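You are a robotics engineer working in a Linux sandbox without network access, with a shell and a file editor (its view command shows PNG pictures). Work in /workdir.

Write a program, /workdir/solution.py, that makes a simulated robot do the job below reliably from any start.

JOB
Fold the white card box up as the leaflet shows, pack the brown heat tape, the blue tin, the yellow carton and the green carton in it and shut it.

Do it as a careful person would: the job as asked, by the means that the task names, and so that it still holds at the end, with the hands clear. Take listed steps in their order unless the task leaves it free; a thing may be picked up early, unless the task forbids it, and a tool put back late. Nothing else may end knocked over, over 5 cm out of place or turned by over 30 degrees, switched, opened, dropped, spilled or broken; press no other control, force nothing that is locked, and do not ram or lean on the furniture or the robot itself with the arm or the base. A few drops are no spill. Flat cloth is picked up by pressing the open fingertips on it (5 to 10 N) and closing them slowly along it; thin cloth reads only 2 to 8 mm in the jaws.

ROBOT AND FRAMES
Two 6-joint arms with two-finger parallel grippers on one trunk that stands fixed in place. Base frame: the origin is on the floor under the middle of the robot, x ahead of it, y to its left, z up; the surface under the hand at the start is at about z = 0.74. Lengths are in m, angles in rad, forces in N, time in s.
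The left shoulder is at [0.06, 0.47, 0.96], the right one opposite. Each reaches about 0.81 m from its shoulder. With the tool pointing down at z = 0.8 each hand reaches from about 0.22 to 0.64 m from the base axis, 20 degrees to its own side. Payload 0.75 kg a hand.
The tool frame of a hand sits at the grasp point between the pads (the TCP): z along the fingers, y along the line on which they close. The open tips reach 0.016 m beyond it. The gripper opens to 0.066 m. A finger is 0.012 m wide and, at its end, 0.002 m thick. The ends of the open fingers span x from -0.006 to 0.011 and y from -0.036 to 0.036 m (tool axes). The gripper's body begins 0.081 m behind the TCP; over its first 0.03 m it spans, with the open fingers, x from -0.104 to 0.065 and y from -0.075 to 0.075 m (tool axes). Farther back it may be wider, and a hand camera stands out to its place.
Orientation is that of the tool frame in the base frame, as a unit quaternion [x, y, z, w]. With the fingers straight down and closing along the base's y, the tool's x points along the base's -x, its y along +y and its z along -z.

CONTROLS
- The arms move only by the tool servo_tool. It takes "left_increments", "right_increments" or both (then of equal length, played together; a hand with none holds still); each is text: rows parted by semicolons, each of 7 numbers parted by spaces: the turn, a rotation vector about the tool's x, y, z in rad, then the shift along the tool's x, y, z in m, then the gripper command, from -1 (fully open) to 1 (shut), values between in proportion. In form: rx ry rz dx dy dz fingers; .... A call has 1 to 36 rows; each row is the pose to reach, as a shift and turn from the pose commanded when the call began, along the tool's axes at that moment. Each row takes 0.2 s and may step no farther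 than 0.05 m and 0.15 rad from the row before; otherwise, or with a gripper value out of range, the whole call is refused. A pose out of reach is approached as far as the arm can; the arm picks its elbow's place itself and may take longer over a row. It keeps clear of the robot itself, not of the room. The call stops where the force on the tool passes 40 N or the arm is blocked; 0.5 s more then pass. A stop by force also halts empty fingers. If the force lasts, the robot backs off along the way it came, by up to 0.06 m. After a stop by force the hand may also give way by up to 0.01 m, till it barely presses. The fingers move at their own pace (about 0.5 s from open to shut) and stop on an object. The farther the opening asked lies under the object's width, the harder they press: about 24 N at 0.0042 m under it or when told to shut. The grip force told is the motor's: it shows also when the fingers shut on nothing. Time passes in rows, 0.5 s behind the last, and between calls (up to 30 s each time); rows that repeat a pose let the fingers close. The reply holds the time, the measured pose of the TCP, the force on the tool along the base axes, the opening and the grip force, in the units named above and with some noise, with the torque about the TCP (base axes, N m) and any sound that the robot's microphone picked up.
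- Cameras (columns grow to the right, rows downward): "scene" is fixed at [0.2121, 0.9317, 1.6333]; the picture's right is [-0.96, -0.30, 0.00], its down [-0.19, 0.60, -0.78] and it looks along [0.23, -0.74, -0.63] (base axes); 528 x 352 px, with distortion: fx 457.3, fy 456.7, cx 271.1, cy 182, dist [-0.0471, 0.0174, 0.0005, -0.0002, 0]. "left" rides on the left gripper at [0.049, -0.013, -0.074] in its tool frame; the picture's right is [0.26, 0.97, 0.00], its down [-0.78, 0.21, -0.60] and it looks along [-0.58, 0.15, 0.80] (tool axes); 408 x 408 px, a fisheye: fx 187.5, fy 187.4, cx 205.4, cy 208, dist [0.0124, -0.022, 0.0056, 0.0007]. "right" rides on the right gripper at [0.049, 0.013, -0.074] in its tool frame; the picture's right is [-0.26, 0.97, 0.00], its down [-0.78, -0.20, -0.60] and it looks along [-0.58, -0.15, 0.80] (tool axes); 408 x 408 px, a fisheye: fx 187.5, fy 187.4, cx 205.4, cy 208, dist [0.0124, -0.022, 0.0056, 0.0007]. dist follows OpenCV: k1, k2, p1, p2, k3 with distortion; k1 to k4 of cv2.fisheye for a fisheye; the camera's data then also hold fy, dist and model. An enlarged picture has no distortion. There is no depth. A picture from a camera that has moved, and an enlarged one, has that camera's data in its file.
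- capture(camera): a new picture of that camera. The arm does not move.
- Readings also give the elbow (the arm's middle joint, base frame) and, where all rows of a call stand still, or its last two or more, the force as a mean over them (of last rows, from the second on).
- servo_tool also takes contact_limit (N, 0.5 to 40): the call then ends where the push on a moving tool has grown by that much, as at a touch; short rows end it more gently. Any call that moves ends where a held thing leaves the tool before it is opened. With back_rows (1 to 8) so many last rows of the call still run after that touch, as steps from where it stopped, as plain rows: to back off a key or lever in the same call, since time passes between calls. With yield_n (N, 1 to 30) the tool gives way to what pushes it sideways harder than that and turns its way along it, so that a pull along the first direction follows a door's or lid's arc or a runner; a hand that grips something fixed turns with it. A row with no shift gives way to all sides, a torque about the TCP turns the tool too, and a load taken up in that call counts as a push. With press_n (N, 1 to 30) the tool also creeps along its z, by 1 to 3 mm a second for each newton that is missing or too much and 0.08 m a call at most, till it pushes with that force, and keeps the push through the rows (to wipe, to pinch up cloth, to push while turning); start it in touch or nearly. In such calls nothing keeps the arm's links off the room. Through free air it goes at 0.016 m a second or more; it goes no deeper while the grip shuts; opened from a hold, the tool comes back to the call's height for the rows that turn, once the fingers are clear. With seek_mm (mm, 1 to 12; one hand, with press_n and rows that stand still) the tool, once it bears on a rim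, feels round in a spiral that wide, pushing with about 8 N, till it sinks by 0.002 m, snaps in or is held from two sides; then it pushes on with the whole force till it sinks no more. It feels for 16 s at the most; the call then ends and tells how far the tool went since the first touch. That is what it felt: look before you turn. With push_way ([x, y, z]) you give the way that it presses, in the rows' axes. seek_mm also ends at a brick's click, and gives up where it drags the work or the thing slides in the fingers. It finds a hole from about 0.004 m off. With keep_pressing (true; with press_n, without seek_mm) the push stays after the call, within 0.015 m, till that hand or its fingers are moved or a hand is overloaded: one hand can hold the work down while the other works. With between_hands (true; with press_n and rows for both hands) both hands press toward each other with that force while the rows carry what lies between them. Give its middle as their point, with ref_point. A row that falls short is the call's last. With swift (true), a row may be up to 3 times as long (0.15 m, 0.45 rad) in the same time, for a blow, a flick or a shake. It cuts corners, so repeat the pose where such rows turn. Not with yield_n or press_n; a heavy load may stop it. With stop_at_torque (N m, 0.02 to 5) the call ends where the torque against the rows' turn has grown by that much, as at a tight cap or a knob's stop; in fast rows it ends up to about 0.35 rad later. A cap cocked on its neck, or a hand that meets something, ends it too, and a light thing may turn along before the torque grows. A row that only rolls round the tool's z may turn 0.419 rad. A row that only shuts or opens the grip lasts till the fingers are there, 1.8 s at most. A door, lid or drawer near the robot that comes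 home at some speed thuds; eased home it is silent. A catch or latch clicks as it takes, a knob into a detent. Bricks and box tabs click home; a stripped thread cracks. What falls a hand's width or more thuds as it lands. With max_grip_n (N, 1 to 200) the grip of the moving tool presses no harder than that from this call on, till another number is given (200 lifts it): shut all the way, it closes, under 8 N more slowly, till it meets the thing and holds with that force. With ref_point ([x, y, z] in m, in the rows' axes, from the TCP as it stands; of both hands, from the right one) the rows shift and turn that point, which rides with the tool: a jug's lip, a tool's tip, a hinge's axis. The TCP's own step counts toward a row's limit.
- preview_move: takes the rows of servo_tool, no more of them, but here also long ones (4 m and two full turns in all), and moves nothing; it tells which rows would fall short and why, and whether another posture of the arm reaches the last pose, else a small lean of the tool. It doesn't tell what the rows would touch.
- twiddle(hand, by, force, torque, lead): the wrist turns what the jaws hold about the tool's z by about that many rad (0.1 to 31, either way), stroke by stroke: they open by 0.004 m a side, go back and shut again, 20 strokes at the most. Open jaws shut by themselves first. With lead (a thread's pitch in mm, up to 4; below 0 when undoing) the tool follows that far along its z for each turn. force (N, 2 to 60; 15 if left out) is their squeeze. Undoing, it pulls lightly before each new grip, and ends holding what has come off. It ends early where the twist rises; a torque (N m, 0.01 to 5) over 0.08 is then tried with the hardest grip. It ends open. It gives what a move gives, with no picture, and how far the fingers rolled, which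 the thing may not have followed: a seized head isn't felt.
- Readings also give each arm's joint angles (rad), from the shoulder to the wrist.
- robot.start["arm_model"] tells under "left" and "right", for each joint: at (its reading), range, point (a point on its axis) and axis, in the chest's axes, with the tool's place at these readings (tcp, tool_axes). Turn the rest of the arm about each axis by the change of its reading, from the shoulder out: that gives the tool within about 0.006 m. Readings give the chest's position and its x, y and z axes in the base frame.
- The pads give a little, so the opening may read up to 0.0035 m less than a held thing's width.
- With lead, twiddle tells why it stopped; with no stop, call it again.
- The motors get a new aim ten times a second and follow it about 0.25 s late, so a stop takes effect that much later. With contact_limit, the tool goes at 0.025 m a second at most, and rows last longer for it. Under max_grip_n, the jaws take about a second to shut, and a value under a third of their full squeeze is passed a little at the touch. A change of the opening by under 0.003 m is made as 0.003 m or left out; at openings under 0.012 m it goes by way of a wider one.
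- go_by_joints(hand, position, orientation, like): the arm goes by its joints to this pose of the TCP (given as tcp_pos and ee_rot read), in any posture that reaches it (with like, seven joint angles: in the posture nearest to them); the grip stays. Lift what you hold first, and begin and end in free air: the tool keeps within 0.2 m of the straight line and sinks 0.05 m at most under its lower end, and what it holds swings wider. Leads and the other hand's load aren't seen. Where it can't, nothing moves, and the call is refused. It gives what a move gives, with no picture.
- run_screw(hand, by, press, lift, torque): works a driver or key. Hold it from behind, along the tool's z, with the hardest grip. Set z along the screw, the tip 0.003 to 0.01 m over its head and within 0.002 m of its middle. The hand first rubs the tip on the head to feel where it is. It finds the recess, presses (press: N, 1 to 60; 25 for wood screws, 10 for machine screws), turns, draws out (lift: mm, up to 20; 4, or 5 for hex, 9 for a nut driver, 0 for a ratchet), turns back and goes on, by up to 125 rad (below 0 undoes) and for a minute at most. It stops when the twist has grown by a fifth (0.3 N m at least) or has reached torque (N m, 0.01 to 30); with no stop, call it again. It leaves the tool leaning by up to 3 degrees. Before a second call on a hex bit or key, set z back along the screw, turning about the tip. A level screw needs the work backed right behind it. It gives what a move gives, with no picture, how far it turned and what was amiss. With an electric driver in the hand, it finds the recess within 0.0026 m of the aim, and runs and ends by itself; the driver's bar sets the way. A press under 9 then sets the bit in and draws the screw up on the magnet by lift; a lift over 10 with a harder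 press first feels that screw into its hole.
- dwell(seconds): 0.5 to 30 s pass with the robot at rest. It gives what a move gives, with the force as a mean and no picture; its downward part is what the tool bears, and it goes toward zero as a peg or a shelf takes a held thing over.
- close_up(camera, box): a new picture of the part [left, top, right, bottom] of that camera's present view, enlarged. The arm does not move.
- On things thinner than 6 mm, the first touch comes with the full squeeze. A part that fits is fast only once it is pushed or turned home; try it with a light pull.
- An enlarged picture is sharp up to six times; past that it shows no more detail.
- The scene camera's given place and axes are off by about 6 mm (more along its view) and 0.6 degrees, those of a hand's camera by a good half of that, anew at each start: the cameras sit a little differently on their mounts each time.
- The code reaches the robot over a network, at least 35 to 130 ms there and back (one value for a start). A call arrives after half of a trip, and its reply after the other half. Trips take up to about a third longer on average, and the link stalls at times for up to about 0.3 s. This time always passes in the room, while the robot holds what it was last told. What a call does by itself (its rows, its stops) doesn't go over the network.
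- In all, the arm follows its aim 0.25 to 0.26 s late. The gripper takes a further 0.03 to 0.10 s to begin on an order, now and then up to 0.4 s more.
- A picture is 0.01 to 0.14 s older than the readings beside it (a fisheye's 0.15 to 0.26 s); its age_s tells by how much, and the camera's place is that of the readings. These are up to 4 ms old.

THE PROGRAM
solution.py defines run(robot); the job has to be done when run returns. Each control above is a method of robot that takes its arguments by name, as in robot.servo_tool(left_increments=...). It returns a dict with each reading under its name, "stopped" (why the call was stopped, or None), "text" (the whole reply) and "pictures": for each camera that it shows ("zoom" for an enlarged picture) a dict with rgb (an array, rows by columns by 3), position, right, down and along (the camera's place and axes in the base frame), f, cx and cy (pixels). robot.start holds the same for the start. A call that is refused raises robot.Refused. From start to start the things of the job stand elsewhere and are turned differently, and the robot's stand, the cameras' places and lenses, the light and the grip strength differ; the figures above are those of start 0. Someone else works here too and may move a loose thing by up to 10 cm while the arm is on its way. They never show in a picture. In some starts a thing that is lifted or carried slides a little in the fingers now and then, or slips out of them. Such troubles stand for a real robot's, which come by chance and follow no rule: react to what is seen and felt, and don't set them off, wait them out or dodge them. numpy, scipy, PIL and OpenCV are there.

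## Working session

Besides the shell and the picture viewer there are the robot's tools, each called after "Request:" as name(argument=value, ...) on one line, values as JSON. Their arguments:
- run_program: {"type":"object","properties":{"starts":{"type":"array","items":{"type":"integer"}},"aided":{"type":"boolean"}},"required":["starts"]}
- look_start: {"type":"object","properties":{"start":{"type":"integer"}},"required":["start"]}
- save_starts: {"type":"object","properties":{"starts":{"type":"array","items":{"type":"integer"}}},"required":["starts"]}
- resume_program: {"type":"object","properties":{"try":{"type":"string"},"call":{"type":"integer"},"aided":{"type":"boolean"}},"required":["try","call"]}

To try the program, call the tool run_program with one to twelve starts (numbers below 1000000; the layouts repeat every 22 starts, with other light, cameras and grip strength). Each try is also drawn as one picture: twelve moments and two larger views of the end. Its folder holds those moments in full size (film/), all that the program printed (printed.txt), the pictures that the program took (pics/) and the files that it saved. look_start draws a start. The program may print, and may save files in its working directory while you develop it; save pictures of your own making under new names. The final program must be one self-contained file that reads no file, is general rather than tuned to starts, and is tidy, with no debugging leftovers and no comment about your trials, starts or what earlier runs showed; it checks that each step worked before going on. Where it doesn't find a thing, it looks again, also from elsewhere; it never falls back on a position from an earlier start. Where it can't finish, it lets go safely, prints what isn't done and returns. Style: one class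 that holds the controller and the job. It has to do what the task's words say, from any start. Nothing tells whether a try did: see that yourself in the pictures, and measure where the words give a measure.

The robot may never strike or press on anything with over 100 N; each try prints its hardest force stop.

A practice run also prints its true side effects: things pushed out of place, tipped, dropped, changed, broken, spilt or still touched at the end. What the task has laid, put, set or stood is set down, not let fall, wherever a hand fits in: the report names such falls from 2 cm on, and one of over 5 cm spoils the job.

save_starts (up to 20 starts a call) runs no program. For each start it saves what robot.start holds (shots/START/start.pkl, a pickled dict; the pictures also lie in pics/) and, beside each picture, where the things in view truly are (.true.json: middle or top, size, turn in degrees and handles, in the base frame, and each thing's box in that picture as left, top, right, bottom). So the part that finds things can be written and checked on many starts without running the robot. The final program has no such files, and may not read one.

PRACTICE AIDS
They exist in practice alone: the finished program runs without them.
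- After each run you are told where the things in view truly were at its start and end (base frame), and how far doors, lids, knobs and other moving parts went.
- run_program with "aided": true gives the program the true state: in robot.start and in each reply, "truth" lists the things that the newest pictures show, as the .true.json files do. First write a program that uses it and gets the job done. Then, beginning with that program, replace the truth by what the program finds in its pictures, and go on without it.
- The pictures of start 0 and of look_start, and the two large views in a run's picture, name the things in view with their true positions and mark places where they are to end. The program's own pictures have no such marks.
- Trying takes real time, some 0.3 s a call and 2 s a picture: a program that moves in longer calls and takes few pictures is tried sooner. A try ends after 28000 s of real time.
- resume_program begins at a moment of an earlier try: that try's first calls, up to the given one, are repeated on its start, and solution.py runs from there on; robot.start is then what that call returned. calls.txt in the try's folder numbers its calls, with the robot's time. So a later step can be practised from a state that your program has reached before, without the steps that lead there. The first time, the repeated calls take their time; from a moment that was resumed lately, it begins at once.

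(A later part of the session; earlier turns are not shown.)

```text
truly, at the start (base frame, m): white card box middle [0.435, 0.117, 0.741], turned 156.0 degrees; brown heat tape middle [0.598, 0.202, 0.748], turned -114.0 degrees; white card box inside top [0.435, 0.116, 0.743], turned 156.0 degrees; blue tin middle [0.609, 0.037, 0.748], turned 74.0 degrees; yellow carton middle [0.551, -0.046, 0.748], turned -96.0 degrees; green carton middle [0.657, -0.188, 0.748], turned -66.0 degrees; white card box right front ear middle [0.381, 0.242, 0.741], turned to 0.0 degrees (shut 90.0, open 0.0); white card box right side middle [0.343, 0.159, 0.741], turned to 0.0 degrees (shut 90.0, open 0.0); white card box front wall middle [0.473, 0.2, 0.741], turned to -0.0 degrees (shut 90.0, open 0.0); white card box wall top middle [0.482, 0.221, 0.741], turned to 0.0 degrees (shut 90.0, open 0.0); white card box inner wall middle [0.491, 0.241, 0.741], turned to 0.0 degrees (shut 90.0, open 0.0); white card box right back ear middle [0.307, 0.076, 0.741], turned to 0.0 degrees (shut 90.0, open 0.0); folded pink t-shirt middle [0.451, 0.394, 0.771], turned -89.0 degrees; white card box back wall middle [0.398, 0.035, 0.741], turned to -0.0 degrees (shut 90.0, open 0.0); folded grey t-shirt middle [0.448, 0.397, 0.75], turned -91.0 degrees; white card box left front ear middle [0.564, 0.16, 0.741], turned to 0.0 degrees (shut 90.0, open 0.0)
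truly, at the end (base frame, m): white card box middle [0.383, 0.07, 0.741], turned 174.0 degrees; white card box inside top [0.382, 0.069, 0.743], turned 174.0 degrees; blue tin middle [0.417, 0.092, 0.751], turned 16.0 degrees; yellow carton middle [0.348, 0.044, 0.751], turned -96.0 degrees; green carton middle [0.414, 0.031, 0.751], turned -94.0 degrees; brass thumb nut middle [0.325, -0.313, 0.773], turned -90.0 degrees; folded pink t-shirt middle [0.451, 0.394, 0.771], turned -89.0 degrees; folded grey t-shirt middle [0.448, 0.397, 0.75], turned -91.0 degrees; foam ring middle [0.367, -0.435, 0.768], turned -90.0 degrees; foam ring middle [0.443, -0.435, 0.768], turned -90.0 degrees; large vacuum sealer middle [0.353, -0.435, 0.758], turned -90.0 degrees; large sealer lid middle [0.456, -0.435, 0.752], turned to 180.0 degrees (shut 0.0, open 180.0); new heater bar middle [0.553, -0.435, 0.746], turned -90.0 degrees; new rubber strip middle [0.598, -0.435, 0.747], turned -90.0 degrees; white card box wall top middle [0.389, 0.138, 0.78], turned to 87.0 degrees (shut 90.0, open 0.0); white card box front wall middle [0.39, 0.142, 0.761], turned to 89.2 degrees (shut 90.0, open 0.0)
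truly, parts that move: white card box right front ear turns from 90 (shut) to 0 (open) degrees: 0 at the start, -51 to 166.9 on the way, 89.5 at the end; white card box right side turns from 90 (shut) to 0 (open) degrees: 0 at the start, 0 to 152.2 on the way, 88.7 at the end; white card box front wall turns from 90 (shut) to 0 (open) degrees: -0 at the start, -0.1 to 90.9 on the way, 89.2 at the end; white card box wall top turns from 90 (shut) to 0 (open) degrees: 0 at the start, 0 to 97.8 on the way, 87 at the end; white card box inner wall turns from 90 (shut) to 0 (open) degrees: 0 at the start, 0 to 109 on the way, 91.9 at the end; white card box right back ear turns from 90 (shut) to 0 (open) degrees: 0 at the start, -51 to 163.2 on the way, 89.3 at the end; white card box back wall turns from 90 (shut) to 0 (open) degrees: -0 at the start, -0.3 to 90.7 on the way, 87.6 at the end; white card box left front ear turns from 90 (shut) to 0 (open) degrees: 0 at the start, -28.7 to 170.1 on the way, 89.5 at the end
The box is folded, packed and shut.

start 53: the program ran to its end; ended at 1205 s after 560 calls; force stops 0; side effects: none; picture: runs/084_start53/film.png
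truly, at the start (base frame, m): white card box middle [0.397, 0.115, 0.741], turned -169.0 degrees; brown heat tape middle [0.556, 0.151, 0.748], turned -104.0 degrees; white card box inside top [0.397, 0.114, 0.743], turned -169.0 degrees; blue tin middle [0.597, 0.069, 0.748], turned -127.0 degrees; yellow carton middle [0.598, -0.036, 0.748], turned -75.0 degrees; green carton middle [0.618, -0.167, 0.748], turned -11.0 degrees; white card box right lid wing middle [0.342, -0.077, 0.741], turned to 0.0 degrees (shut 90.0, open 0.0); white card box lid middle [0.43, -0.058, 0.741], turned to 0.0 degrees (shut 90.0, open 0.0); white card box right back ear middle [0.316, 0.008, 0.741], turned to 0.0 degrees (shut 90.0, open 0.0); white card box lid flap middle [0.446, -0.137, 0.741], turned to 0.0 degrees (shut 90.0, open 0.0); white card box right side middle [0.298, 0.096, 0.741], turned to 0.0 degrees (shut 90.0, open 0.0); white card box right front ear middle [0.281, 0.186, 0.741], turned to 0.0 degrees (shut 90.0, open 0.0); white card box back wall middle [0.414, 0.026, 0.741], turned to -0.0 degrees (shut 90.0, open 0.0); white card box front wall middle [0.38, 0.204, 0.741], turned to -0.0 degrees (shut 90.0, open 0.0); white card box wall top middle [0.375, 0.226, 0.741], turned to 0.0 degrees (shut 90.0, open 0.0); white card box inner wall middle [0.371, 0.248, 0.741], turned to 0.0 degrees (shut 90.0, open 0.0)
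truly, at the end (base frame, m): white card box middle [0.379, 0.066, 0.741], turned 174.0 degrees; white card box inside top [0.378, 0.064, 0.743], turned 174.0 degrees; blue tin middle [0.414, 0.091, 0.751], turned 174.0 degrees; yellow carton middle [0.345, 0.036, 0.751], turned -96.0 degrees; green carton middle [0.409, 0.033, 0.751], turned 84.0 degrees; brass thumb nut middle [0.325, -0.313, 0.773], turned -90.0 degrees; folded pink t-shirt middle [0.451, 0.394, 0.771], turned -89.0 degrees; folded grey t-shirt middle [0.448, 0.397, 0.75], turned -91.0 degrees; foam ring middle [0.367, -0.435, 0.768], turned -90.0 degrees; foam ring middle [0.443, -0.435, 0.768], turned -90.0 degrees; large vacuum sealer middle [0.353, -0.435, 0.758], turned -90.0 degrees; large sealer lid middle [0.456, -0.435, 0.752], turned to 180.0 degrees (shut 0.0, open 180.0); new heater bar middle [0.553, -0.435, 0.746], turned -90.0 degrees; brass thumb nut middle [0.325, -0.557, 0.773], turned -90.0 degrees; new rubber strip middle [0.598, -0.435, 0.747], turned -90.0 degrees; white card box wall top middle [0.386, 0.134, 0.78], turned to 87.6 degrees (shut 90.0, open 0.0)
truly, parts that move: white card box right lid wing turns from 90 (shut) to 0 (open) degrees: 0 at the start, 0 to 172 on the way, 89.9 at the end; white card box lid turns from 90 (shut) to 0 (open) degrees: 0 at the start, -0.2 to 92.6 on the way, 92.6 at the end; white card box right back ear turns from 90 (shut) to 0 (open) degrees: 0 at the start, -43.1 to 164.3 on the way, 89.4 at the end; white card box lid flap turns from 90 (shut) to 0 (open) degrees: 0 at the start, 0 to 134.1 on the way, 86.4 at the end; white card box right side turns from 90 (shut) to 0 (open) degrees: 0 at the start, 0 to 150.1 on the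 way, 88.7 at the end; white card box right front ear turns from 90 (shut) to 0 (open) degrees: 0 at the start, -43.2 to 164.3 on the way, 89.5 at the end; white card box back wall turns from 90 (shut) to 0 (open) degrees: -0 at the start, -0.4 to 90.7 on the way, 86.6 at the end; white card box front wall turns from 90 (shut) to 0 (open) degrees: -0 at the start, -0.2 to 90.7 on the way, 89.2 at the end
The box is folded, packed and shut.

start 54: the program ran to its end; ended at 1076 s after 524 calls; force stops 0; side effects: none; picture: runs/084_start54/film.png
truly, at the start (base frame, m): white card box middle [0.394, 0.066, 0.741], turned 160.0 degrees; brown heat tape middle [0.608, 0.216, 0.748], turned -92.0 degrees; white card box inside top [0.393, 0.064, 0.743], turned 160.0 degrees; blue tin middle [0.611, 0.055, 0.748], turned -40.0 degrees; yellow carton middle [0.581, -0.036, 0.748], turned -8.0 degrees; green carton middle [0.598, -0.166, 0.748], turned 141.0 degrees; white card box lid flap middle [0.304, -0.175, 0.741], turned to 0.0 degrees (shut 90.0, open 0.0); white card box lid middle [0.332, -0.1, 0.741], turned to 0.0 degrees (shut 90.0, open 0.0); white card box left lid wing middle [0.417, -0.134, 0.741], turned to 0.0 degrees (shut 90.0, open 0.0); white card box right lid wing middle [0.246, -0.07, 0.741], turned to 0.0 degrees (shut 90.0, open 0.0); brass thumb nut middle [0.325, -0.313, 0.773], turned -90.0 degrees; white card box back wall middle [0.362, -0.019, 0.741], turned to -0.0 degrees (shut 90.0, open 0.0); white card box right front ear middle [0.332, 0.187, 0.741], turned to 0.0 degrees (shut 90.0, open 0.0); white card box wall top middle [0.434, 0.172, 0.741], turned to 0.0 degrees (shut 90.0, open 0.0);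 white card box inner wall middle [0.441, 0.192, 0.741], turned to 0.0 degrees (shut 90.0, open 0.0); white card box left back ear middle [0.457, -0.054, 0.741], turned to 0.0 degrees (shut 90.0, open 0.0)
truly, at the end (base frame, m): white card box middle [0.38, 0.071, 0.741], turned 175.0 degrees; white card box inside top [0.38, 0.069, 0.743], turned 175.0 degrees; blue tin middle [0.415, 0.099, 0.751], turned -99.0 degrees; yellow carton middle [0.347, 0.044, 0.751], turned 86.0 degrees; green carton middle [0.409, 0.038, 0.751], turned -94.0 degrees; brass thumb nut middle [0.325, -0.313, 0.773], turned -90.0 degrees; folded pink t-shirt middle [0.451, 0.394, 0.771], turned -89.0 degrees; folded grey t-shirt middle [0.448, 0.397, 0.75], turned -91.0 degrees; foam ring middle [0.367, -0.435, 0.768], turned -90.0 degrees; foam ring middle [0.443, -0.435, 0.768], turned -90.0 degrees; large vacuum sealer middle [0.353, -0.435, 0.758], turned -90.0 degrees; large sealer lid middle [0.456, -0.435, 0.752], turned to 180.0 degrees (shut 0.0, open 180.0); new heater bar middle [0.553, -0.435, 0.746], turned -90.0 degrees; new rubber strip middle [0.598, -0.435, 0.747], turned -90.0 degrees; white card box wall top middle [0.386, 0.139, 0.78], turned to 87.5 degrees (shut 90.0, open 0.0); white card box front wall middle [0.386, 0.142, 0.761], turned to 89.2 degrees (shut 90.0, open 0.0)
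truly, parts that move: white card box lid flap turns from 90 (shut) to 0 (open) degrees: 0 at the start, 0 to 126.8 on the way, 88.3 at the end; white card box lid turns from 90 (shut) to 0 (open) degrees: 0 at the start, -0.2 to 91.4 on the way, 91.4 at the end; white card box left lid wing turns from 90 (shut) to 0 (open) degrees: 0 at the start, 0 to 172 on the way, 94.8 at the end; white card box right lid wing turns from 90 (shut) to 0 (open) degrees: 0 at the start, 0 to 172 on the way, 90.3 at the end; white card box back wall turns from 90 (shut) to 0 (open) degrees: -0 at the start, -0.3 to 90.7 on the way, 88.6 at the end; white card box right front ear turns from 90 (shut) to 0 (open) degrees: 0 at the start, -53.3 to 166.8 on the way, 89.5 at the end; white card box wall top turns from 90 (shut) to 0 (open) degrees: 0 at the start, 0 to 97.5 on the way, 87.5 at the end; white card box inner wall turns from 90 (shut) to 0 (open) degrees: 0 at the start, 0 to 110.2 on the way, 91.4 at the end
The box is folded, packed and shut.

start 55: the program ran to its end; ended at 1153 s after 540 calls; force stops 0; side effects: none; picture: runs/084_start55/film.png
truly, at the start (base frame, m): white card box middle [0.39, 0.095, 0.741], turned 164.0 degrees; brown heat tape middle [0.578, 0.181, 0.748], turned 165.0 degrees; white card box inside top [0.389, 0.093, 0.743], turned 164.0 degrees; blue tin middle [0.586, 0.074, 0.748], turned -9.0 degrees; yellow carton middle [0.542, -0.022, 0.748], turned 124.0 degrees; green carton middle [0.523, -0.118, 0.748], turned -119.0 degrees; white card box lid middle [0.342, -0.075, 0.741], turned to -0.0 degrees (shut 90.0, open 0.0); white card box lid flap middle [0.32, -0.153, 0.741], turned to 0.0 degrees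 (shut 90.0, open 0.0); white card box right lid wing middle [0.254, -0.052, 0.741], turned to 0.0 degrees (shut 90.0, open 0.0); white card box left lid wing middle [0.429, -0.102, 0.741], turned to 0.0 degrees (shut 90.0, open 0.0); white card box back wall middle [0.365, 0.008, 0.741], turned to -0.0 degrees (shut 90.0, open 0.0); white card box right back ear middle [0.269, 0.035, 0.741], turned to 0.0 degrees (shut 90.0, open 0.0); white card box left back ear middle [0.462, -0.019, 0.741], turned to 0.0 degrees (shut 90.0, open 0.0); brass thumb nut middle [0.325, -0.313, 0.773], turned -90.0 degrees; white card box right side middle [0.293, 0.122, 0.741], turned to 0.0 degrees (shut 90.0, open 0.0); white card box left side middle [0.487, 0.068, 0.741], turned to 0.0 degrees (shut 90.0, open 0.0)
truly, at the end (base frame, m): white card box middle [0.378, 0.07, 0.741], turned 177.0 degrees; white card box inside top [0.378, 0.069, 0.743], turned 177.0 degrees; blue tin middle [0.41, 0.099, 0.751], turned -64.0 degrees; yellow carton middle [0.345, 0.041, 0.751], turned 86.0 degrees; green carton middle [0.407, 0.036, 0.751], turned -93.0 degrees; brass thumb nut middle [0.325, -0.313, 0.773], turned -90.0 degrees; folded pink t-shirt middle [0.451, 0.394, 0.771], turned -89.0 degrees; folded grey t-shirt middle [0.448, 0.398, 0.75], turned -91.0 degrees; foam ring middle [0.367, -0.435, 0.768], turned -90.0 degrees; foam ring middle [0.443, -0.435, 0.768], turned -90.0 degrees; large vacuum sealer middle [0.353, -0.435, 0.758], turned -90.0 degrees; large sealer lid middle [0.456, -0.435, 0.752], turned to 180.0 degrees (shut 0.0, open 180.0); new heater bar middle [0.553, -0.435, 0.746], turned -90.0 degrees; brass thumb nut middle [0.325, -0.557, 0.773], turned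 -90.0 degrees; new rubber strip middle [0.598, -0.435, 0.747], turned -90.0 degrees; white card box wall top middle [0.382, 0.139, 0.78], turned to 87.0 degrees (shut 90.0, open 0.0)
truly, parts that move: white card box lid turns from 90 (shut) to 0 (open) degrees: -0 at the start, -0.2 to 91.5 on the way, 91.5 at the end; white card box lid flap turns from 90 (shut) to 0 (open) degrees: 0 at the start, 0 to 133.1 on the way, 88.1 at the end; white card box right lid wing turns from 90 (shut) to 0 (open) degrees: 0 at the start, 0 to 172 on the way, 90.5 at the end; white card box left lid wing turns from 90 (shut) to 0 (open) degrees: 0 at the start, 0 to 172 on the way, 94.9 at the end; white card box back wall turns from 90 (shut) to 0 (open) degrees: -0 at the start, -0.3 to 90.8 on the way, 88.4 at the end; white card box right back ear turns from 90 (shut) to 0 (open) degrees: 0 at the start, -55.8 to 163.3 on the way, 89.4 at the end; white card box left back ear turns from 90 (shut) to 0 (open) degrees: 0 at the start, -30.5 to 162.7 on the way, 89.3 at the end; white card box right side turns from 90 (shut) to 0 (open) degrees: 0 at the start, 0 to 153.6 on the way, 89.4 at the end
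packing the yellow carton: it is not where it was
The box is folded, packed and shut.

start 56: the program ran to its end; ended at 1302 s after 605 calls; force stops 0; side effects: none; picture: runs/084_start56/film.png
truly, at the start (base frame, m): white card box middle [0.415, 0.065, 0.741], turned -174.0 degrees; brown heat tape middle [0.593, 0.211, 0.748], turned -105.0 degrees; white card box inside top [0.415, 0.063, 0.743], turned -174.0 degrees; blue tin middle [0.602, 0.139, 0.748], turned -97.0 degrees; yellow carton middle [0.584, 0.072, 0.748], turned -9.0 degrees; green carton middle [0.594, -0.055, 0.748], turned -77.0 degrees; white card box inner wall middle [0.402, 0.199, 0.741], turned to 0.0 degrees (shut 90.0, open 0.0); white card box wall top middle [0.404, 0.177, 0.741], turned to 0.0 degrees (shut 90.0, open 0.0); white card box front wall middle [0.406, 0.155, 0.741], turned to -0.0 degrees (shut 90.0, open 0.0); white card box right lid wing middle [0.342, -0.122, 0.741], turned to 0.0 degrees (shut 90.0, open 0.0); white card box right front ear middle [0.306, 0.146, 0.741], turned to 0.0 degrees (shut 90.0, open 0.0); white card box right back ear middle [0.324, -0.035, 0.741], turned to 0.0 degrees (shut 90.0, open 0.0); white card box lid middle [0.433, -0.111, 0.741], turned to 0.0 degrees (shut 90.0, open 0.0); white card box left front ear middle [0.506, 0.166, 0.741], turned to 0.0 degrees (shut 90.0, open 0.0); white card box back wall middle [0.424, -0.026, 0.741], turned to -0.0 degrees (shut 90.0, open 0.0); white card box lid flap middle [0.441, -0.191, 0.741], turned to 0.0 degrees (shut 90.0, open 0.0)
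truly, at the end (base frame, m): white card box middle [0.385, 0.074, 0.741], turned 175.0 degrees; white card box inside top [0.385, 0.072, 0.743], turned 175.0 degrees; yellow carton middle [0.352, 0.045, 0.751], turned -94.0 degrees; green carton middle [0.414, 0.042, 0.751], turned -95.0 degrees; brass thumb nut middle [0.375, -0.313, 0.773], turned -90.0 degrees; foam ring middle [0.417, -0.435, 0.768], turned -90.0 degrees; folded pink t-shirt middle [0.501, 0.394, 0.771], turned -89.0 degrees; large vacuum sealer middle [0.403, -0.435, 0.758], turned -90.0 degrees; folded grey t-shirt middle [0.498, 0.397, 0.75], turned -91.0 degrees; foam ring middle [0.493, -0.435, 0.768], turned -90.0 degrees; large sealer lid middle [0.506, -0.435, 0.752], turned to 180.0 degrees (shut 0.0, open 180.0); new heater bar middle [0.603, -0.435, 0.746], turned -90.0 degrees; white card box wall top middle [0.391, 0.142, 0.78], turned to 85.9 degrees (shut 90.0, open 0.0); white card box front wall middle [0.391, 0.146, 0.761], turned to 89.2 degrees (shut 90.0, open 0.0); white card box inner wall middle [0.391, 0.139, 0.761], turned to 93.4 degrees (shut 90.0, open 0.0); white card box lid flap middle [0.39, 0.134, 0.765], turned to 86.9 degrees (shut 90.0, open 0.0)
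truly, parts that move: white card box inner wall turns from 90 (shut) to 0 (open) degrees: 0 at the start, 0 to 110.9 on the way, 93.4 at the end; white card box wall top turns from 90 (shut) to 0 (open) degrees: 0 at the start, 0 to 97.4 on the way, 85.9 at the end; white card box front wall turns from 90 (shut) to 0 (open) degrees: -0 at the start, -0.2 to 90.8 on the way, 89.2 at the end; white card box right lid wing turns from 90 (shut) to 0 (open) degrees: 0 at the start, 0 to 172 on the way, 89.3 at the end; white card box right front ear turns from 90 (shut) to 0 (open) degrees: 0 at the start, -47.8 to 165.4 on the way, 89.5 at the end; white card box right back ear turns from 90 (shut) to 0 (open) degrees: 0 at the start, -47.7 to 163.8 on the way, 89.3 at the end; white card box lid turns from 90 (shut) to 0 (open) degrees: 0 at the start, -0.4 to 92.1 on the way, 92.1 at the end; white card box left front ear turns from 90 (shut) to 0 (open) degrees: 0 at the start, -32.4 to 168.8 on the way, 89.5 at the end
shutting the lid: the box is not where it was
shutting the lid: the box is not where it was
The box is folded, packed and shut.

start 57: the program ran to its end; ended at 1320 s after 627 calls; force stops 0; side effects: none; picture: runs/084_start57/film.png
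truly, at the start (base frame, m): white card box middle [0.352, 0.128, 0.741], turned 172.0 degrees; brown heat tape middle [0.521, 0.224, 0.748], turned 13.0 degrees; white card box inside top [0.352, 0.127, 0.743], turned 172.0 degrees; blue tin middle [0.553, 0.106, 0.748], turned -129.0 degrees; yellow carton middle [0.51, -0.017, 0.748], turned 174.0 degrees; green carton middle [0.525, -0.091, 0.748], turned -91.0 degrees; brass thumb nut middle [0.275, -0.557, 0.773], turned -90.0 degrees; white card box wall top middle [0.368, 0.24, 0.741], turned to 0.0 degrees (shut 90.0, open 0.0); white card box front wall middle [0.365, 0.218, 0.741], turned to -0.0 degrees (shut 90.0, open 0.0); white card box inner wall middle [0.371, 0.262, 0.741], turned to 0.0 degrees (shut 90.0, open 0.0); white card box right front ear middle [0.265, 0.233, 0.741], turned to 0.0 degrees (shut 90.0, open 0.0); folded pink t-shirt middle [0.401, 0.394, 0.771], turned -89.0 degrees; white card box left front ear middle [0.464, 0.206, 0.741], turned to 0.0 degrees (shut 90.0, open 0.0); white card box right side middle [0.253, 0.142, 0.741], turned to 0.0 degrees (shut 90.0, open 0.0); folded grey t-shirt middle [0.398, 0.398, 0.75], turned -91.0 degrees; white card box left side middle [0.452, 0.115, 0.741], turned to 0.0 degrees (shut 90.0, open 0.0)
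truly, at the end (base frame, m): white card box middle [0.385, 0.073, 0.741], turned 177.0 degrees; white card box inside top [0.385, 0.071, 0.743], turned 177.0 degrees; yellow carton middle [0.353, 0.043, 0.751], turned 87.0 degrees; green carton middle [0.413, 0.04, 0.751], turned -93.0 degrees; folded pink t-shirt middle [0.401, 0.394, 0.771], turned -89.0 degrees; folded grey t-shirt middle [0.398, 0.398, 0.75], turned -91.0 degrees; brass thumb nut middle [0.275, -0.313, 0.773], turned -90.0 degrees; foam ring middle [0.393, -0.435, 0.768], turned -90.0 degrees; foam ring middle [0.317, -0.435, 0.768], turned -90.0 degrees; large sealer lid middle [0.406, -0.435, 0.752], turned to 180.0 degrees (shut 0.0, open 180.0); large vacuum sealer middle [0.303, -0.435, 0.758], turned -90.0 degrees; new heater bar middle [0.503, -0.435, 0.746], turned -90.0 degrees; new rubber strip middle [0.548, -0.435, 0.747], turned -90.0 degrees; brass thumb nut middle [0.275, -0.557, 0.773], turned -90.0 degrees; white card box wall top middle [0.389, 0.141, 0.78], turned to 86.4 degrees (shut 90.0, open 0.0); white card box front wall middle [0.389, 0.144, 0.761], turned to 89.2 degrees (shut 90.0, open 0.0)
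truly, parts that move: white card box wall top turns from 90 (shut) to 0 (open) degrees: 0 at the start, -2.9 to 97.4 on the way, 86.4 at the end; white card box front wall turns from 90 (shut) to 0 (open) degrees: -0 at the start, -0.2 to 90.8 on the way, 89.2 at the end; white card box inner wall turns from 90 (shut) to 0 (open) degrees: 0 at the start, 0 to 110.8 on the way, 92.5 at the end; white card box right front ear turns from 90 (shut) to 0 (open) degrees: 0 at the start, -72.2 to 163.4 on the way, 89.5 at the end; white card box left front ear turns from 90 (shut) to 0 (open) degrees: 0 at the start, -28 to 170.5 on the way, 89.5 at the end; white card box right side turns from 90 (shut) to 0 (open) degrees: 0 at the start, 0 to 158.5 on the way, 90 at the end; white card box left side turns from 90 (shut) to 0 (open) degrees: 0 at the start, 0 to 146.4 on the way, 88.9 at the end; large sealer lid turns from 0 (shut) to 180 (open) degrees: 180 at the start, 180 to 180 on the way, 180 at the end
packing the yellow carton: it is not where it was
The box is folded, packed and shut.

start 58: the program ran to its end; ended at 1196 s after 563 calls; force stops 0; side effects: none; picture: runs/084_start58/film.png
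truly, at the start (base frame, m): white card box middle [0.32, 0.108, 0.741], turned 172.0 degrees; brown heat tape middle [0.491, 0.253, 0.748], turned 155.0 degrees; white card box inside top [0.32, 0.106, 0.743], turned 172.0 degrees; blue tin middle [0.564, 0.161, 0.748], turned 60.0 degrees; yellow carton middle [0.554, 0.002, 0.748], turned -92.0 degrees; green carton middle [0.494, -0.068, 0.748], turned -92.0 degrees; folded pink t-shirt middle [0.401, 0.444, 0.771], turned -89.0 degrees; folded grey t-shirt middle [0.398, 0.448, 0.75], turned -91.0 degrees; white card box lid middle [0.296, -0.067, 0.741], turned to -0.0 degrees (shut 90.0, open 0.0); white card box inner wall middle [0.338, 0.242, 0.741], turned to 0.0 degrees (shut 90.0, open 0.0); white card box right lid wing middle [0.205, -0.057, 0.741], turned to 0.0 degrees (shut 90.0, open 0.0); white card box back wall middle [0.308, 0.018, 0.741], turned to -0.0 degrees (shut 90.0, open 0.0); white card box lid flap middle [0.285, -0.147, 0.741], turned to 0.0 degrees (shut 90.0, open 0.0); white card box left front ear middle [0.432, 0.185, 0.741], turned to 0.0 degrees (shut 90.0, open 0.0); white card box left lid wing middle [0.386, -0.082, 0.741], turned to 0.0 degrees (shut 90.0, open 0.0); white card box wall top middle [0.335, 0.22, 0.741], turned to 0.0 degrees (shut 90.0, open 0.0)
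truly, at the end (base frame, m): white card box middle [0.391, 0.063, 0.741], turned 174.0 degrees; white card box inside top [0.391, 0.061, 0.743], turned 174.0 degrees; yellow carton middle [0.356, 0.035, 0.751], turned -96.0 degrees; green carton middle [0.419, 0.028, 0.751], turned -96.0 degrees; folded pink t-shirt middle [0.401, 0.444, 0.771], turned -89.0 degrees; foam ring middle [0.393, -0.385, 0.768], turned -90.0 degrees; folded grey t-shirt middle [0.398, 0.448, 0.75], turned -91.0 degrees; foam ring middle [0.317, -0.385, 0.768], turned -90.0 degrees; large sealer lid middle [0.406, -0.385, 0.752], turned to 180.0 degrees (shut 0.0, open 180.0); large vacuum sealer middle [0.303, -0.385, 0.758], turned -90.0 degrees; brass thumb nut middle [0.275, -0.263, 0.773], turned -90.0 degrees; new heater bar middle [0.503, -0.385, 0.746], turned -90.0 degrees; new rubber strip middle [0.548, -0.385, 0.747], turned -90.0 degrees; brass thumb nut middle [0.275, -0.507, 0.773], turned -90.0 degrees; white card box wall top middle [0.398, 0.131, 0.78], turned to 87.8 degrees (shut 90.0, open 0.0); white card box front wall middle [0.398, 0.134, 0.761], turned to 89.2 degrees (shut 90.0, open 0.0)
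truly, parts that move: white card box lid turns from 90 (shut) to 0 (open) degrees: -0 at the start, -0.2 to 92 on the way, 92 at the end; white card box inner wall turns from 90 (shut) to 0 (open) degrees: 0 at the start, 0 to 109.2 on the way, 91.1 at the end; white card box right lid wing turns from 90 (shut) to 0 (open) degrees: 0 at the start, 0 to 172 on the way, 90.5 at the end; white card box back wall turns from 90 (shut) to 0 (open) degrees: -0 at the start, -0.5 to 90.9 on the way, 86.5 at the end; white card box lid flap turns from 90 (shut) to 0 (open) degrees: 0 at the start, 0 to 139.9 on the way, 86.8 at the end; white card box left front ear turns from 90 (shut) to 0 (open) degrees: 0 at the start, -33.3 to 169.9 on the way, 89.5 at the end; white card box left lid wing turns from 90 (shut) to 0 (open) degrees: 0 at the start, 0 to 172 on the way, 95.1 at the end; white card box wall top turns from 90 (shut) to 0 (open) degrees: 0 at the start, 0 to 97.6 on the way, 87.8 at the end
lifting the wing+ panel: the box is not where it was
packing the yellow carton: it is not where it was
The box is folded, packed and shut.

start 59: the program ran to its end; ended at 1090 s after 508 calls; force stops 0; side effects: none; picture: runs/084_start59/film.png
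truly, at the start (base frame, m): white card box middle [0.371, 0.103, 0.741], turned 162.0 degrees; brown heat tape middle [0.555, 0.273, 0.748], turned -93.0 degrees; white card box inside top [0.371, 0.101, 0.743], turned 162.0 degrees; blue tin middle [0.602, 0.161, 0.748], turned 115.0 degrees; yellow carton middle [0.576, 0.048, 0.748], turned -33.0 degrees; green carton middle [0.516, -0.056, 0.748], turned 12.0 degrees; white card box lid middle [0.317, -0.065, 0.741], turned to -0.0 degrees (shut 90.0, open 0.0); white card box left lid wing middle [0.403, -0.095, 0.741], turned to 0.0 degrees (shut 90.0, open 0.0); white card box lid flap middle [0.292, -0.142, 0.741], turned to 0.0 degrees (shut 90.0, open 0.0); folded pink t-shirt middle [0.451, 0.444, 0.771], turned -89.0 degrees; white card box inner wall middle [0.413, 0.232, 0.741], turned to 0.0 degrees (shut 90.0, open 0.0); white card box back wall middle [0.343, 0.017, 0.741], turned to -0.0 degrees (shut 90.0, open 0.0); brass thumb nut middle [0.325, -0.263, 0.773], turned -90.0 degrees; white card box wall top middle [0.406, 0.211, 0.741], turned to 0.0 degrees (shut 90.0, open 0.0); white card box right lid wing middle [0.23, -0.039, 0.741], turned to 0.0 degrees (shut 90.0, open 0.0); white card box left back ear middle [0.439, -0.013, 0.741], turned to 0.0 degrees (shut 90.0, open 0.0)
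truly, at the end (base frame, m): white card box middle [0.381, 0.067, 0.741], turned 175.0 degrees; white card box inside top [0.381, 0.065, 0.743], turned 175.0 degrees; yellow carton middle [0.346, 0.039, 0.751], turned -96.0 degrees; green carton middle [0.408, 0.032, 0.751], turned 84.0 degrees; foam ring middle [0.367, -0.385, 0.768], turned -90.0 degrees; folded pink t-shirt middle [0.451, 0.444, 0.771], turned -89.0 degrees; brass thumb nut middle [0.325, -0.263, 0.773], turned -90.0 degrees; foam ring middle [0.443, -0.385, 0.768], turned -90.0 degrees; large vacuum sealer middle [0.353, -0.385, 0.758], turned -90.0 degrees; folded grey t-shirt middle [0.448, 0.447, 0.75], turned -91.0 degrees; large sealer lid middle [0.456, -0.385, 0.752], turned to 180.0 degrees (shut 0.0, open 180.0); new heater bar middle [0.553, -0.385, 0.746], turned -90.0 degrees; new rubber strip middle [0.598, -0.385, 0.747], turned -90.0 degrees; white card box wall top middle [0.387, 0.135, 0.78], turned to 87.3 degrees (shut 90.0, open 0.0); white card box front wall middle [0.388, 0.138, 0.761], turned to 89.2 degrees (shut 90.0, open 0.0); white card box inner wall middle [0.387, 0.131, 0.761], turned to 91.6 degrees (shut 90.0, open 0.0)
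truly, parts that move: white card box lid turns from 90 (shut) to 0 (open) degrees: -0 at the start, -0.2 to 92.5 on the way, 92.5 at the end; white card box left lid wing turns from 90 (shut) to 0 (open) degrees: 0 at the start, 0 to 172 on the way, 96.8 at the end; white card box lid flap turns from 90 (shut) to 0 (open) degrees: 0 at the start, 0 to 129.8 on the way, 86.5 at the end; white card box inner wall turns from 90 (shut) to 0 (open) degrees: 0 at the start, 0 to 112.2 on the way, 91.6 at the end; white card box back wall turns from 90 (shut) to 0 (open) degrees: -0 at the start, -0.3 to 90.7 on the way, 86.6 at the end; white card box wall top turns from 90 (shut) to 0 (open) degrees: 0 at the start, 0 to 97 on the way, 87.3 at the end; white card box right lid wing turns from 90 (shut) to 0 (open) degrees: 0 at the start, 0 to 172 on the way, 90.2 at the end; white card box left back ear turns from 90 (shut) to 0 (open) degrees: 0 at the start, -32 to 167.3 on the way, 89.2 at the end
The box is folded, packed and shut.

start 60: the program ran to its end; ended at 1100 s after 526 calls; force stops 0; side effects: none; picture: runs/084_start60/film.png
truly, at the start (base frame, m): white card box middle [0.417, 0.006, 0.741], turned 173.0 degrees; brown heat tape middle [0.547, 0.214, 0.748], turned 53.0 degrees; white card box inside top [0.417, 0.004, 0.743], turned 173.0 degrees; blue tin middle [0.605, 0.085, 0.748], turned 15.0 degrees; yellow carton middle [0.585, -0.102, 0.748], turned 39.0 degrees; green carton middle [0.579, -0.197, 0.748], turned 28.0 degrees; white card box right front ear middle [0.329, 0.109, 0.741], turned to 0.0 degrees (shut 90.0, open 0.0); white card box inner wall middle [0.434, 0.14, 0.741], turned to 0.0 degrees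 (shut 90.0, open 0.0); white card box wall top middle [0.431, 0.118, 0.741], turned to 0.0 degrees (shut 90.0, open 0.0); white card box front wall middle [0.428, 0.096, 0.741], turned to -0.0 degrees (shut 90.0, open 0.0); white card box right back ear middle [0.306, -0.071, 0.741], turned to 0.0 degrees (shut 90.0, open 0.0); white card box right lid wing middle [0.305, -0.16, 0.741], turned to 0.0 degrees (shut 90.0, open 0.0); white card box right side middle [0.317, 0.018, 0.741], turned to 0.0 degrees (shut 90.0, open 0.0); white card box back wall middle [0.406, -0.084, 0.741], turned to -0.0 degrees (shut 90.0, open 0.0); white card box lid middle [0.395, -0.169, 0.741], turned to 0.0 degrees (shut 90.0, open 0.0); white card box lid flap middle [0.385, -0.25, 0.741], turned to 0.0 degrees (shut 90.0, open 0.0)
truly, at the end (base frame, m): white card box middle [0.385, 0.06, 0.741], turned 175.0 degrees; white card box inside top [0.385, 0.058, 0.743], turned 175.0 degrees; blue tin middle [0.418, 0.085, 0.751], turned -25.0 degrees; yellow carton middle [0.352, 0.032, 0.751], turned 85.0 degrees; green carton middle [0.411, 0.023, 0.751], turned 85.0 degrees; brass thumb nut middle [0.325, -0.313, 0.773], turned -90.0 degrees; folded pink t-shirt middle [0.451, 0.394, 0.771], turned -89.0 degrees; folded grey t-shirt middle [0.448, 0.398, 0.75], turned -91.0 degrees; foam ring middle [0.367, -0.435, 0.768], turned -90.0 degrees; foam ring middle [0.443, -0.435, 0.768], turned -90.0 degrees; large vacuum sealer middle [0.353, -0.435, 0.758], turned -90.0 degrees; large sealer lid middle [0.456, -0.435, 0.752], turned to 180.0 degrees (shut 0.0, open 180.0); new heater bar middle [0.553, -0.435, 0.746], turned -90.0 degrees; brass thumb nut middle [0.325, -0.557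, 0.773], turned -90.0 degrees; new rubber strip middle [0.598, -0.435, 0.747], turned -90.0 degrees; white card box wall top middle [0.391, 0.128, 0.78], turned to 89.3 degrees (shut 90.0, open 0.0)
truly, parts that move: white card box right front ear turns from 90 (shut) to 0 (open) degrees: 0 at the start, -49.5 to 165.9 on the way, 89.5 at the end; white card box inner wall turns from 90 (shut) to 0 (open) degrees: 0 at the start, 0 to 110.8 on the way, 89.6 at the end; white card box wall top turns from 90 (shut) to 0 (open) degrees: 0 at the start, 0 to 97.8 on the way, 89.3 at the end; white card box front wall turns from 90 (shut) to 0 (open) degrees: -0 at the start, -0.2 to 90.7 on the way, 89.2 at the end; white card box right back ear turns from 90 (shut) to 0 (open) degrees: 0 at the start, -49.5 to 164.2 on the way, 89.2 at the end; white card box right lid wing turns from 90 (shut) to 0 (open) degrees: 0 at the start, 0 to 172 on the way, 90.2 at the end; white card box right side turns from 90 (shut) to 0 (open) degrees: 0 at the start, 0 to 151.8 on the way, 88.8 at the end; white card box back wall turns from 90 (shut) to 0 (open) degrees: -0 at the start, -0.3 to 90.8 on the way, 86.7 at the end
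The box is folded, packed and shut.
```

```bash
cd /workdir; python3 dev/sum.py 084 | cut -c1-900
```

```text
== 084_start35 | s-:4 s-:12 s+:4 s+:10 top:18 w-:4 w-:11 w+:5 w+:12 flap:3 flap:10
    <blank 26>; #170 back ear+ -15/T-38; <sides 173>; <ears 222>; #236 top 9/T3; #236 inner 8/T15; #240 top 9/T3; #240 inner 8/T15; #251 top 10/T4; #251 inner 9/T16; <wall 274>; #364 drift l 6.3 mm 0.32 deg; <lid 427>; #514 flap 39/T65; <packing 514>; <box 539>; <away 541>; <end 541>
    PR: The box is folded, packed and shut.
== 084_start39 | s-:4 s-:11 s+:4 s+:10 top:18 w-:0 w-:0 w-:8 w-:16 w+:4 w+:9 w+:16 flap:3 flap:12
    #26 get_bearings FAILED; <blank 30>; #131 front ear- -21/T-29; #170 back ear+ -13/T-1; <sides 185>; #189 front ear- -21/T-29; #194 front ear+ -3/T-13; #194 front ear- -21/T-29; #197 front ear- -21/T-29; #200 front ear- -22/T-29; #203 front ear- -22/T-29; <ears 237>; #251 inner 8/T14; #255 inner 8/T14; #266 inner 8/T15; <wall 290>; <lid 463>; #558 flap 76/T70; <packing 558>; <box 582>; <away 584>; <end 584>
    PR: setting the green carton aside: it has been moved // The box is folded, packed and shut.
== 084_start51 | s-:2 s-:8 s-:17 s+:3 s+:11 top:17 w-:0 w-:8 w-:17 w+:5 w+:11 flap:4 flap:14
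    <blank 26>; #74 drift l 6.1 mm 0.13 deg; <sides 169>; #187 side- 84/T78; #187 back ear- 95/T89; <ears 221>; #236 top 9/T3; #236 inner 8/T14; #240 top 9/T3; #240 inner 8/T14; #251 top 10/T4; #251 inner 8/T15; #259 STOP roll_front, lock_front, move the tool; the commanded pose is now the measured o; <wall 275>; <lid 436>; <packing 535>; <box 559>; #564 drift r 8.1 mm 0.78 deg; <away 564>; <end 564>
    PR: packing the brown heat tape: it has been moved // The box is folded, packed and shut.
== 084_start52 | s-:5 s-:13 s+:3 s+:10 top:15 w-:4 w-:9 w-:17 w+:4 w+:10 flap:4 flap:14
    <blank 26>; #145 back ear+ -21/T-13; <sides 148>; <ears 198>; #239 inner 8/T14; <wall 262>; <lid 434>; <packing 529>; <box 551>; <away 553>; <end 553>
    PR: The box is folded, packed and shut.
== 084_start53 | s-:3 s-:10 s+:3 s+:10 top:14 w-:3 w-:11 w+:3 w+:9 w+:15 flap:3 flap:13
    <blank 26>; <sides 175>; <ears 224>; #253 top 10/T4; #253 inner 7/T13; <wall 275>; <lid 435>; <packing 533>; <box 558>; <away 560>; <end 560>
    PR: The box is folded, packed and shut.
== 084_start54 | s-:5 s-:12 s+:4 s+:10 top:20 w-:4 w-:11 w+:5 w+:14 flap:4 flap:13
    <blank 26>; <sides 136>; #145 side- 82/T88; <ears 186>; #201 top 10/T3; #201 inner 9/T17; #204 top 10/T3; #204 inner 9/T17; #215 top 10/T3; #215 inner 9/T18; <wall 237>; <lid 397>; <packing 499>; #522 lid 98/T91; <box 522>; <away 524>; <end 524>
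    PR: The box is folded, packed and shut.
== 084_start55 | s-:4 s-:10 s+:4 s+:11 top:21 w-:4 w-:10 w+:4 w+:10 flap:4 flap:14
    <blank 26>; #141 back ear+ -21/T-14; <sides 144>; <ears 195>; #209 top 10/T2; #209 inner 9/T19; #213 top 10/T2; #213 inner 10/T19; #224 top 11/T2; #224 inner 9/T20; <wall 245>; #310 wing- 88/T95; #319 wing- 88/T95; #328 wing- 89/T95; <lid 408>; #493 drift l 6.9 mm 0.25 deg; <packing 514>; <box 538>; <away 540>; <end 540>
    PR: packing the yellow carton: it is not where it was // The box is folded, packed and shut.
== 084_start56 | s-:4 s-:13 s+:3 s+:10 top:16 w-:4 w-:11 w+:4 w+:11 flap:6 flap:15
    <blank 26>; #182 back ear+ -22/T-15; <sides 185>; <ears 234>; #248 top 8/T2; #248 inner 7/T14; #251 top 8/T2; #251 inner 7/T14; #262 top 9/T3; #262 inner 8/T16; <wall 285>; <lid 433>; #514 flap 32/T71; <packing 514>; #524 flap 27/T60; #524 tuck_flap FAILED; #532 flap 39/T60; #539 flap 38/T60; #545 flap 38/T60; #559 flap 34/T58; #559 tuck_flap FAILED; #577 inner 88/T94; <box 603>; <away 605>; <end 605>
    PR: shutting the lid: the box is not where it was // shutting the lid: the box is not where it was // The box is folded, packed and shut.
== 084_start57 | s-:4 s-:12 s+:4 s+:10 top:17 w-:3 w-:9 w-:16 w+:5 w+:13 flap:6 flap:14
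    <blank 26>; #109 front ear- -1/T-39; #118 front ear- -33/T-39; <sides 176>; <ears 244>; #258 top 8/T2; #258 inner 8/T15; #261 top 8/T2; #261 inner 8/T15; #272 inner 5/T14; #282 top 10/T3; #282 inner 8/T16; <wall 320>; <lid 497>; <packing 602>; <box 625>; <away 627>; <end 627>
    PR: packing the yellow carton: it is not where it was // The box is folded, packed and shut.
== 084_start58 | s-:5 s-:12 s+:4 s+:12 top:18 w-:5 w-:10 w-:17 w+:5 w+:12 flap:5 flap:14
    <blank 26>; <sides 152>; <ears 203>; #217 inner 8/T14; #221 inner 8/T14; #232 inner 8/T15; <wall 255>; #349 stroke FAILED; <lid 434>; <packing 537>; <box 561>; <away 563>; <end 563>
    PR: lifting the wing+ panel: the box is not where it was // packing the yellow carton: it is not where it was // The box is folded, packed and shut.
== 084_start59 | s-:4 s-:12 s+:4 s+:10 top:18 w-:4 w-:8 w-:16 w+:4 w+:11 flap:6 flap:14
    <blank 26>; #138 back ear+ -21/T-14; <sides 141>; <ears 192>; #207 inner 8/T14; #211 inner 8/T14; #222 inner 8/T16; <wall 246>; <lid 406>; <packing 482>; <box 506>; <away 508>; <end 508>
    PR: The box is folded, packed and shut.
== 084_start60 | s-:4 s-:11 s+:4 s+:12 top:20 w-:4 w-:10 w+:5 w+:13 flap:5 flap:13
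    <blank 26>; <sides 166>; #184 side- 86/T80; #191 side- 86/T80; <ears 216>; #231 top 10/T3; #231 inner 9/T17; #234 top 10/T3; #234 inner 9/T17; #245 top 11/T4; #245 inner 9/T18; <wall 267>; <lid 426>; #502 flap 43/T68; <packing 502>; #504 back ear+ 99/T90; #511 flap 42/T63; <box 524>; <away 526>; <end 526>
    PR: The box is folded, packed and shut.
```

```bash
cd /workdir; for s in 55 57 58; do echo == $s; grep -B6 -A1 "PRINT packing" runs/084_start$s/log.txt | cut -c1-150; done; echo; grep -B6 -A3 "PRINT lifting" runs/084_start58/log.txt | cut -c1-170; grep -h " bent \| low l" runs/084_start*/log.txt | grep -A1 bent | grep -v "^--" | cut -c1-100; awk '/CHECKPOINT packing/{f=1} f' runs/084_start56/log.txt | cut -c1-210
```

```text
== 55
  #462 approach yellow 537 -11 fill 0.82 (T-5 +2 +0 -1 tilt 0) box [160.7 -63.3]
   #465 at l w 47.8/0N miss [-0.3  1.0 -1.6] F [ 15 -12  -5]
   #466 gripped l w 33.3(34.0)/16N miss [-1.9  1.6 -3.1] F [ 2 -2  0]
#468 carry l 381 64 -4.2 fit 0.88/82 (T-6 +0 +0) | inner 88/T92
   #471 down l w 33.3/17N miss [ 2.4 -3.1  2.2] F [0 0 7]
  #474 leave yellow 323 5 fill 0.06 (T+21 +29 +0 -15 tilt 0) box [-52.8 -62.7]
PRINT packing the yellow carton: it is not where it was
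#479 find_box l 383 60 -4.0 fit 0.73/253 (T-6 +1 -0) | inner 88/T92
== 57
  #548 approach yellow 531 13 fill 0.86 (T+3 +1 +0 +0 tilt 0) box [152.6 -41.5]
   #553 at l w 48.2/0N miss [-1.2  0.3 -1.4] F [-14  13   4]
   #554 gripped l w 33.2(34.0)/16N miss [-0.8 -0.0 -1.0] F [-5  5  3]
#556 carry l 381 65 -3.9 fit 0.80/61 (T+3 -2 +1) | top 90/T86 | inner 88/T92
   #559 down l w 33.2/16N miss [ 2.6 -0.7  1.9] F [-6  6  8]
  #562 leave yellow 294 10 fill 0.06 (T+58 +25 +0 +87 tilt 0) box [-83.2 -60.4]
PRINT packing the yellow carton: it is not where it was
#567 find_box l 381 63 -3.6 fit 0.84/243 (T+3 +0 +1) | top 90/T86 | inner 88/T92
== 58
  #485 approach yellow 541 47 fill 0.87 (T+6 -10 +0 +1 tilt 0) box [160.0  -3.9]
   #489 at l w 46.9/0N miss [ 0.8 -1.1  0.5] F [-16   8   5]
   #490 gripped l w 33.2(34.0)/16N miss [ 2.9 -2.7  0.7] F [13 -5  2]
#492 carry l 382 65 -4.8 fit 0.86/60 (T+6 -9 -1) | inner 89/T91
   #495 down l w 33.2/16N miss [ 0.7 -2.0  1.7] F [0 2 8]
  #498 leave yellow 278 67 fill 0.04 (T+75 -40 +0 -6 tilt 0) box [-103.4   -6.5]
PRINT packing the yellow carton: it is not where it was
#503 find_box l 383 61 -4.6 fit 0.67/236 (T+6 -6 -1) | inner 89/T91

   #336 squeezed wing+ r w 56.6(58.1)/10N miss [ 1.6 -1.1 -0.9] F [ 1  0 21]
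   #338 top 0>17 f15 r w 55.4(57.4)/15N miss [ 0.8 -1.2 -1.6] F [13  7 19]
#340 stroke r 379 104 -0.3 fit 0.68/159 (T+6 -7 -1) | wing+ 5
   #345 squeezed wing+ r w 57.8(58.1)/8N miss [-0.2  0.6 -0.9] F [ 4  3 19]
   #347 top 5>30 f15 r w 55.1(55.7)/14N miss [-1.7  0.0 -1.4] F [12  8 17]
#349 stroke r 379 104 -0.3 fit 0.62/161 (T+3 -8 -2) | wing+ 10/T12 FAILED
PRINT lifting the wing+ panel: the box is not where it was
#354 find_box l 374 102 -1.5 fit 0.80/242 (T+8 -6 -1) | wing+ ~14
#360 hold_down l 376 103 -1.6 fit 0.87/124 (T+6 -7 -0) | wing+ 12
   #364 follow r w 35.9/2N miss [ 2.8 -0.2  2.9] F [12  3 -6]
   #530 bent l w 24.8/1N miss [-0.8 -0.3  1.7] F [1 2 4]
   #531 low l w 21.6/0N miss [-0.4 -0.7  4.8] F [-2  5 14]
   #573 bent l w 24.0/1N miss [ 4.1 -2.8  4.5] F [1 2 4]
   #574 low l w 22.4/1N miss [ 4.8 -2.9  4.9] F [0 3 9]
   #550 bent l w 23.4/1N miss [ 3.2 -1.9  2.1] F [1 2 5]
   #551 low l w 22.2/0N miss [ 3.6 -1.2  4.6] F [-2  6 13]
   #542 bent l w 23.2/2N miss [0.1 0.0 2.1] F [2 2 5]
   #543 low l w 22.2/0N miss [ 0.3 -0.1  5.3] F [-1  5 12]
   #549 bent l w 21.8/2N miss [-0.0 -2.5  1.9] F [-2  1  4]
   #550 low l w 23.5/0N miss [ 0.3 -3.8  5.4] F [0 3 9]
   #513 bent l w 23.8/1N miss [ 0.0 -1.6  2.8] F [2 1 4]
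   #514 low l w 23.1/0N miss [ 0.5 -1.5  5.6] F [ 0  4 10]
   #529 bent l w 23.5/1N miss [ 1.0 -2.6  3.2] F [2 2 5]
   #530 low l w 22.0/0N miss [ 0.8 -3.4  4.8] F [-2  4 10]
   #594 bent l w 22.6/1N miss [ 2.8 -1.6  2.1] F [0 1 5]
   #595 low l w 22.3/0N miss [ 3.5 -3.3  5.0] F [ 1  3 10]
   #616 bent l w 24.8/0N miss [0.8 0.4 1.4] F [2 2 4]
   #617 low l w 23.7/0N miss [ 1.0 -0.6  5.5] F [-2  5 13]
   #552 bent l w 21.9/1N miss [ 1.4 -2.2  2.8] F [1 1 5]
   #553 low l w 21.4/0N miss [ 1.9 -2.3  4.8] F [ 1  3 10]
   #497 bent l w 22.7/0N miss [ 3.3 -2.0  4.6] F [1 1 5]
   #498 low l w 22.0/0N miss [ 3.9 -0.7  5.5] F [ 0  2 10]
   #515 bent l w 23.8/1N miss [ 1.0 -0.4  1.7] F [2 3 5]
   #516 low l w 23.0/0N miss [ 1.8 -0.7  4.9] F [ 0  5 11]
CHECKPOINT packing call 514 t 1038.3
#516 bring_lid l 380 64 -4.8 fit 0.80/165 (T+5 +3 +1) | inner 88/T92 | flap ~32 | back ear- 89
#524 tuck_flap l 380 64 -4.8 fit 0.46/164 (T+6 +5 -0) | inner ~88 | back 91 | lid 70 | flap 27/T60 FAILED
PRINT shutting the lid: the box is not where it was
#532 find_box l 383 91 -5.4 fit 0.83/195 (T+4 +5 +0) | inner 88/T92 | back ~52 | lid 40 | flap 39/T60 | back ear+ ~91
#539 lead_box l 383 91 -5.4 fit 0.83/146 (T+4 +5 +0) | inner 88/T92 | flap 38/T60
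   #543 led l w 8.9/15N miss [-0.0  1.8 -0.0] F [-9  9  2]
#545 lead_box l 380 61 -5.0 fit 0.84/147 (T+5 +5 +0) | top 89/T86 | inner 88/T93 | flap 38/T60
#550 bring_lid l 379 64 -5.5 fit 0.67/162 (T+6 +2 +1) | top 89/T86 | inner 89/T93 | flap ~39 | back ear+ 89
#559 tuck_flap l 379 64 -5.5 fit 0.57/157 (T+6 +3 +1) | top 89/T86 | inner ~89 | back 91 | lid 69/T72 | flap 34/T58 FAILED
PRINT shutting the lid: the box is not where it was
#567 find_box l 383 94 -5.2 fit 0.82/223 (T+5 +6 +0) | top 89/T86 | inner 88/T93 | back ~49 | lid 45/T41 | back ear+ ~92
#571 lead_box l 383 95 -5.4 fit 0.82/143 (T+5 +5 +0) | top 89/T86 | inner 88/T93 | lid 45/T41
   #575 led l w 8.9/17N miss [0.6 2.4 0.3] F [-9  8  3]
#577 lead_box l 379 62 -5.0 fit 0.85/137 (T+6 +5 +1) | top 89/T85 | inner 88/T94 | lid ~45
#581 bring_lid l 379 64 -5.4 fit 0.63/172 (T+6 +3 +1) | top 89/T85 | inner 89/T94 | back ear+ 89
#590 tuck_flap l 382 63 -5.1 fit 0.82/108 (T+4 +5 +0) | top 89/T85 | inner ~89 | back 91 | lid 71 | flap 57 | back ear- 91
   #594 bent l w 22.6/1N miss [ 2.8 -1.6  2.1] F [0 1 5]
   #595 low l w 22.3/0N miss [ 3.5 -3.3  5.0] F [ 1  3 10]
   #597 pressed l w 28.8/1N miss [-0.3  0.8 -1.2] F [-2  4 16]
#603 shut_lid l 378 69 -5.2 fit 0.87/163 (T+7 +5 +0) | top 89/T86 | inner 89/T93 | back ~89 | lid 89/T92 | flap 87 | wing+ ~92 | wing- ~92
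CHECKPOINT shutting the box call 603 t 1294.3
CHECKPOINT taking the hands away call 605 t 1301.6
PRINT The box is folded, packed and shut.
CHECKPOINT end call 605 t 1301.6
```

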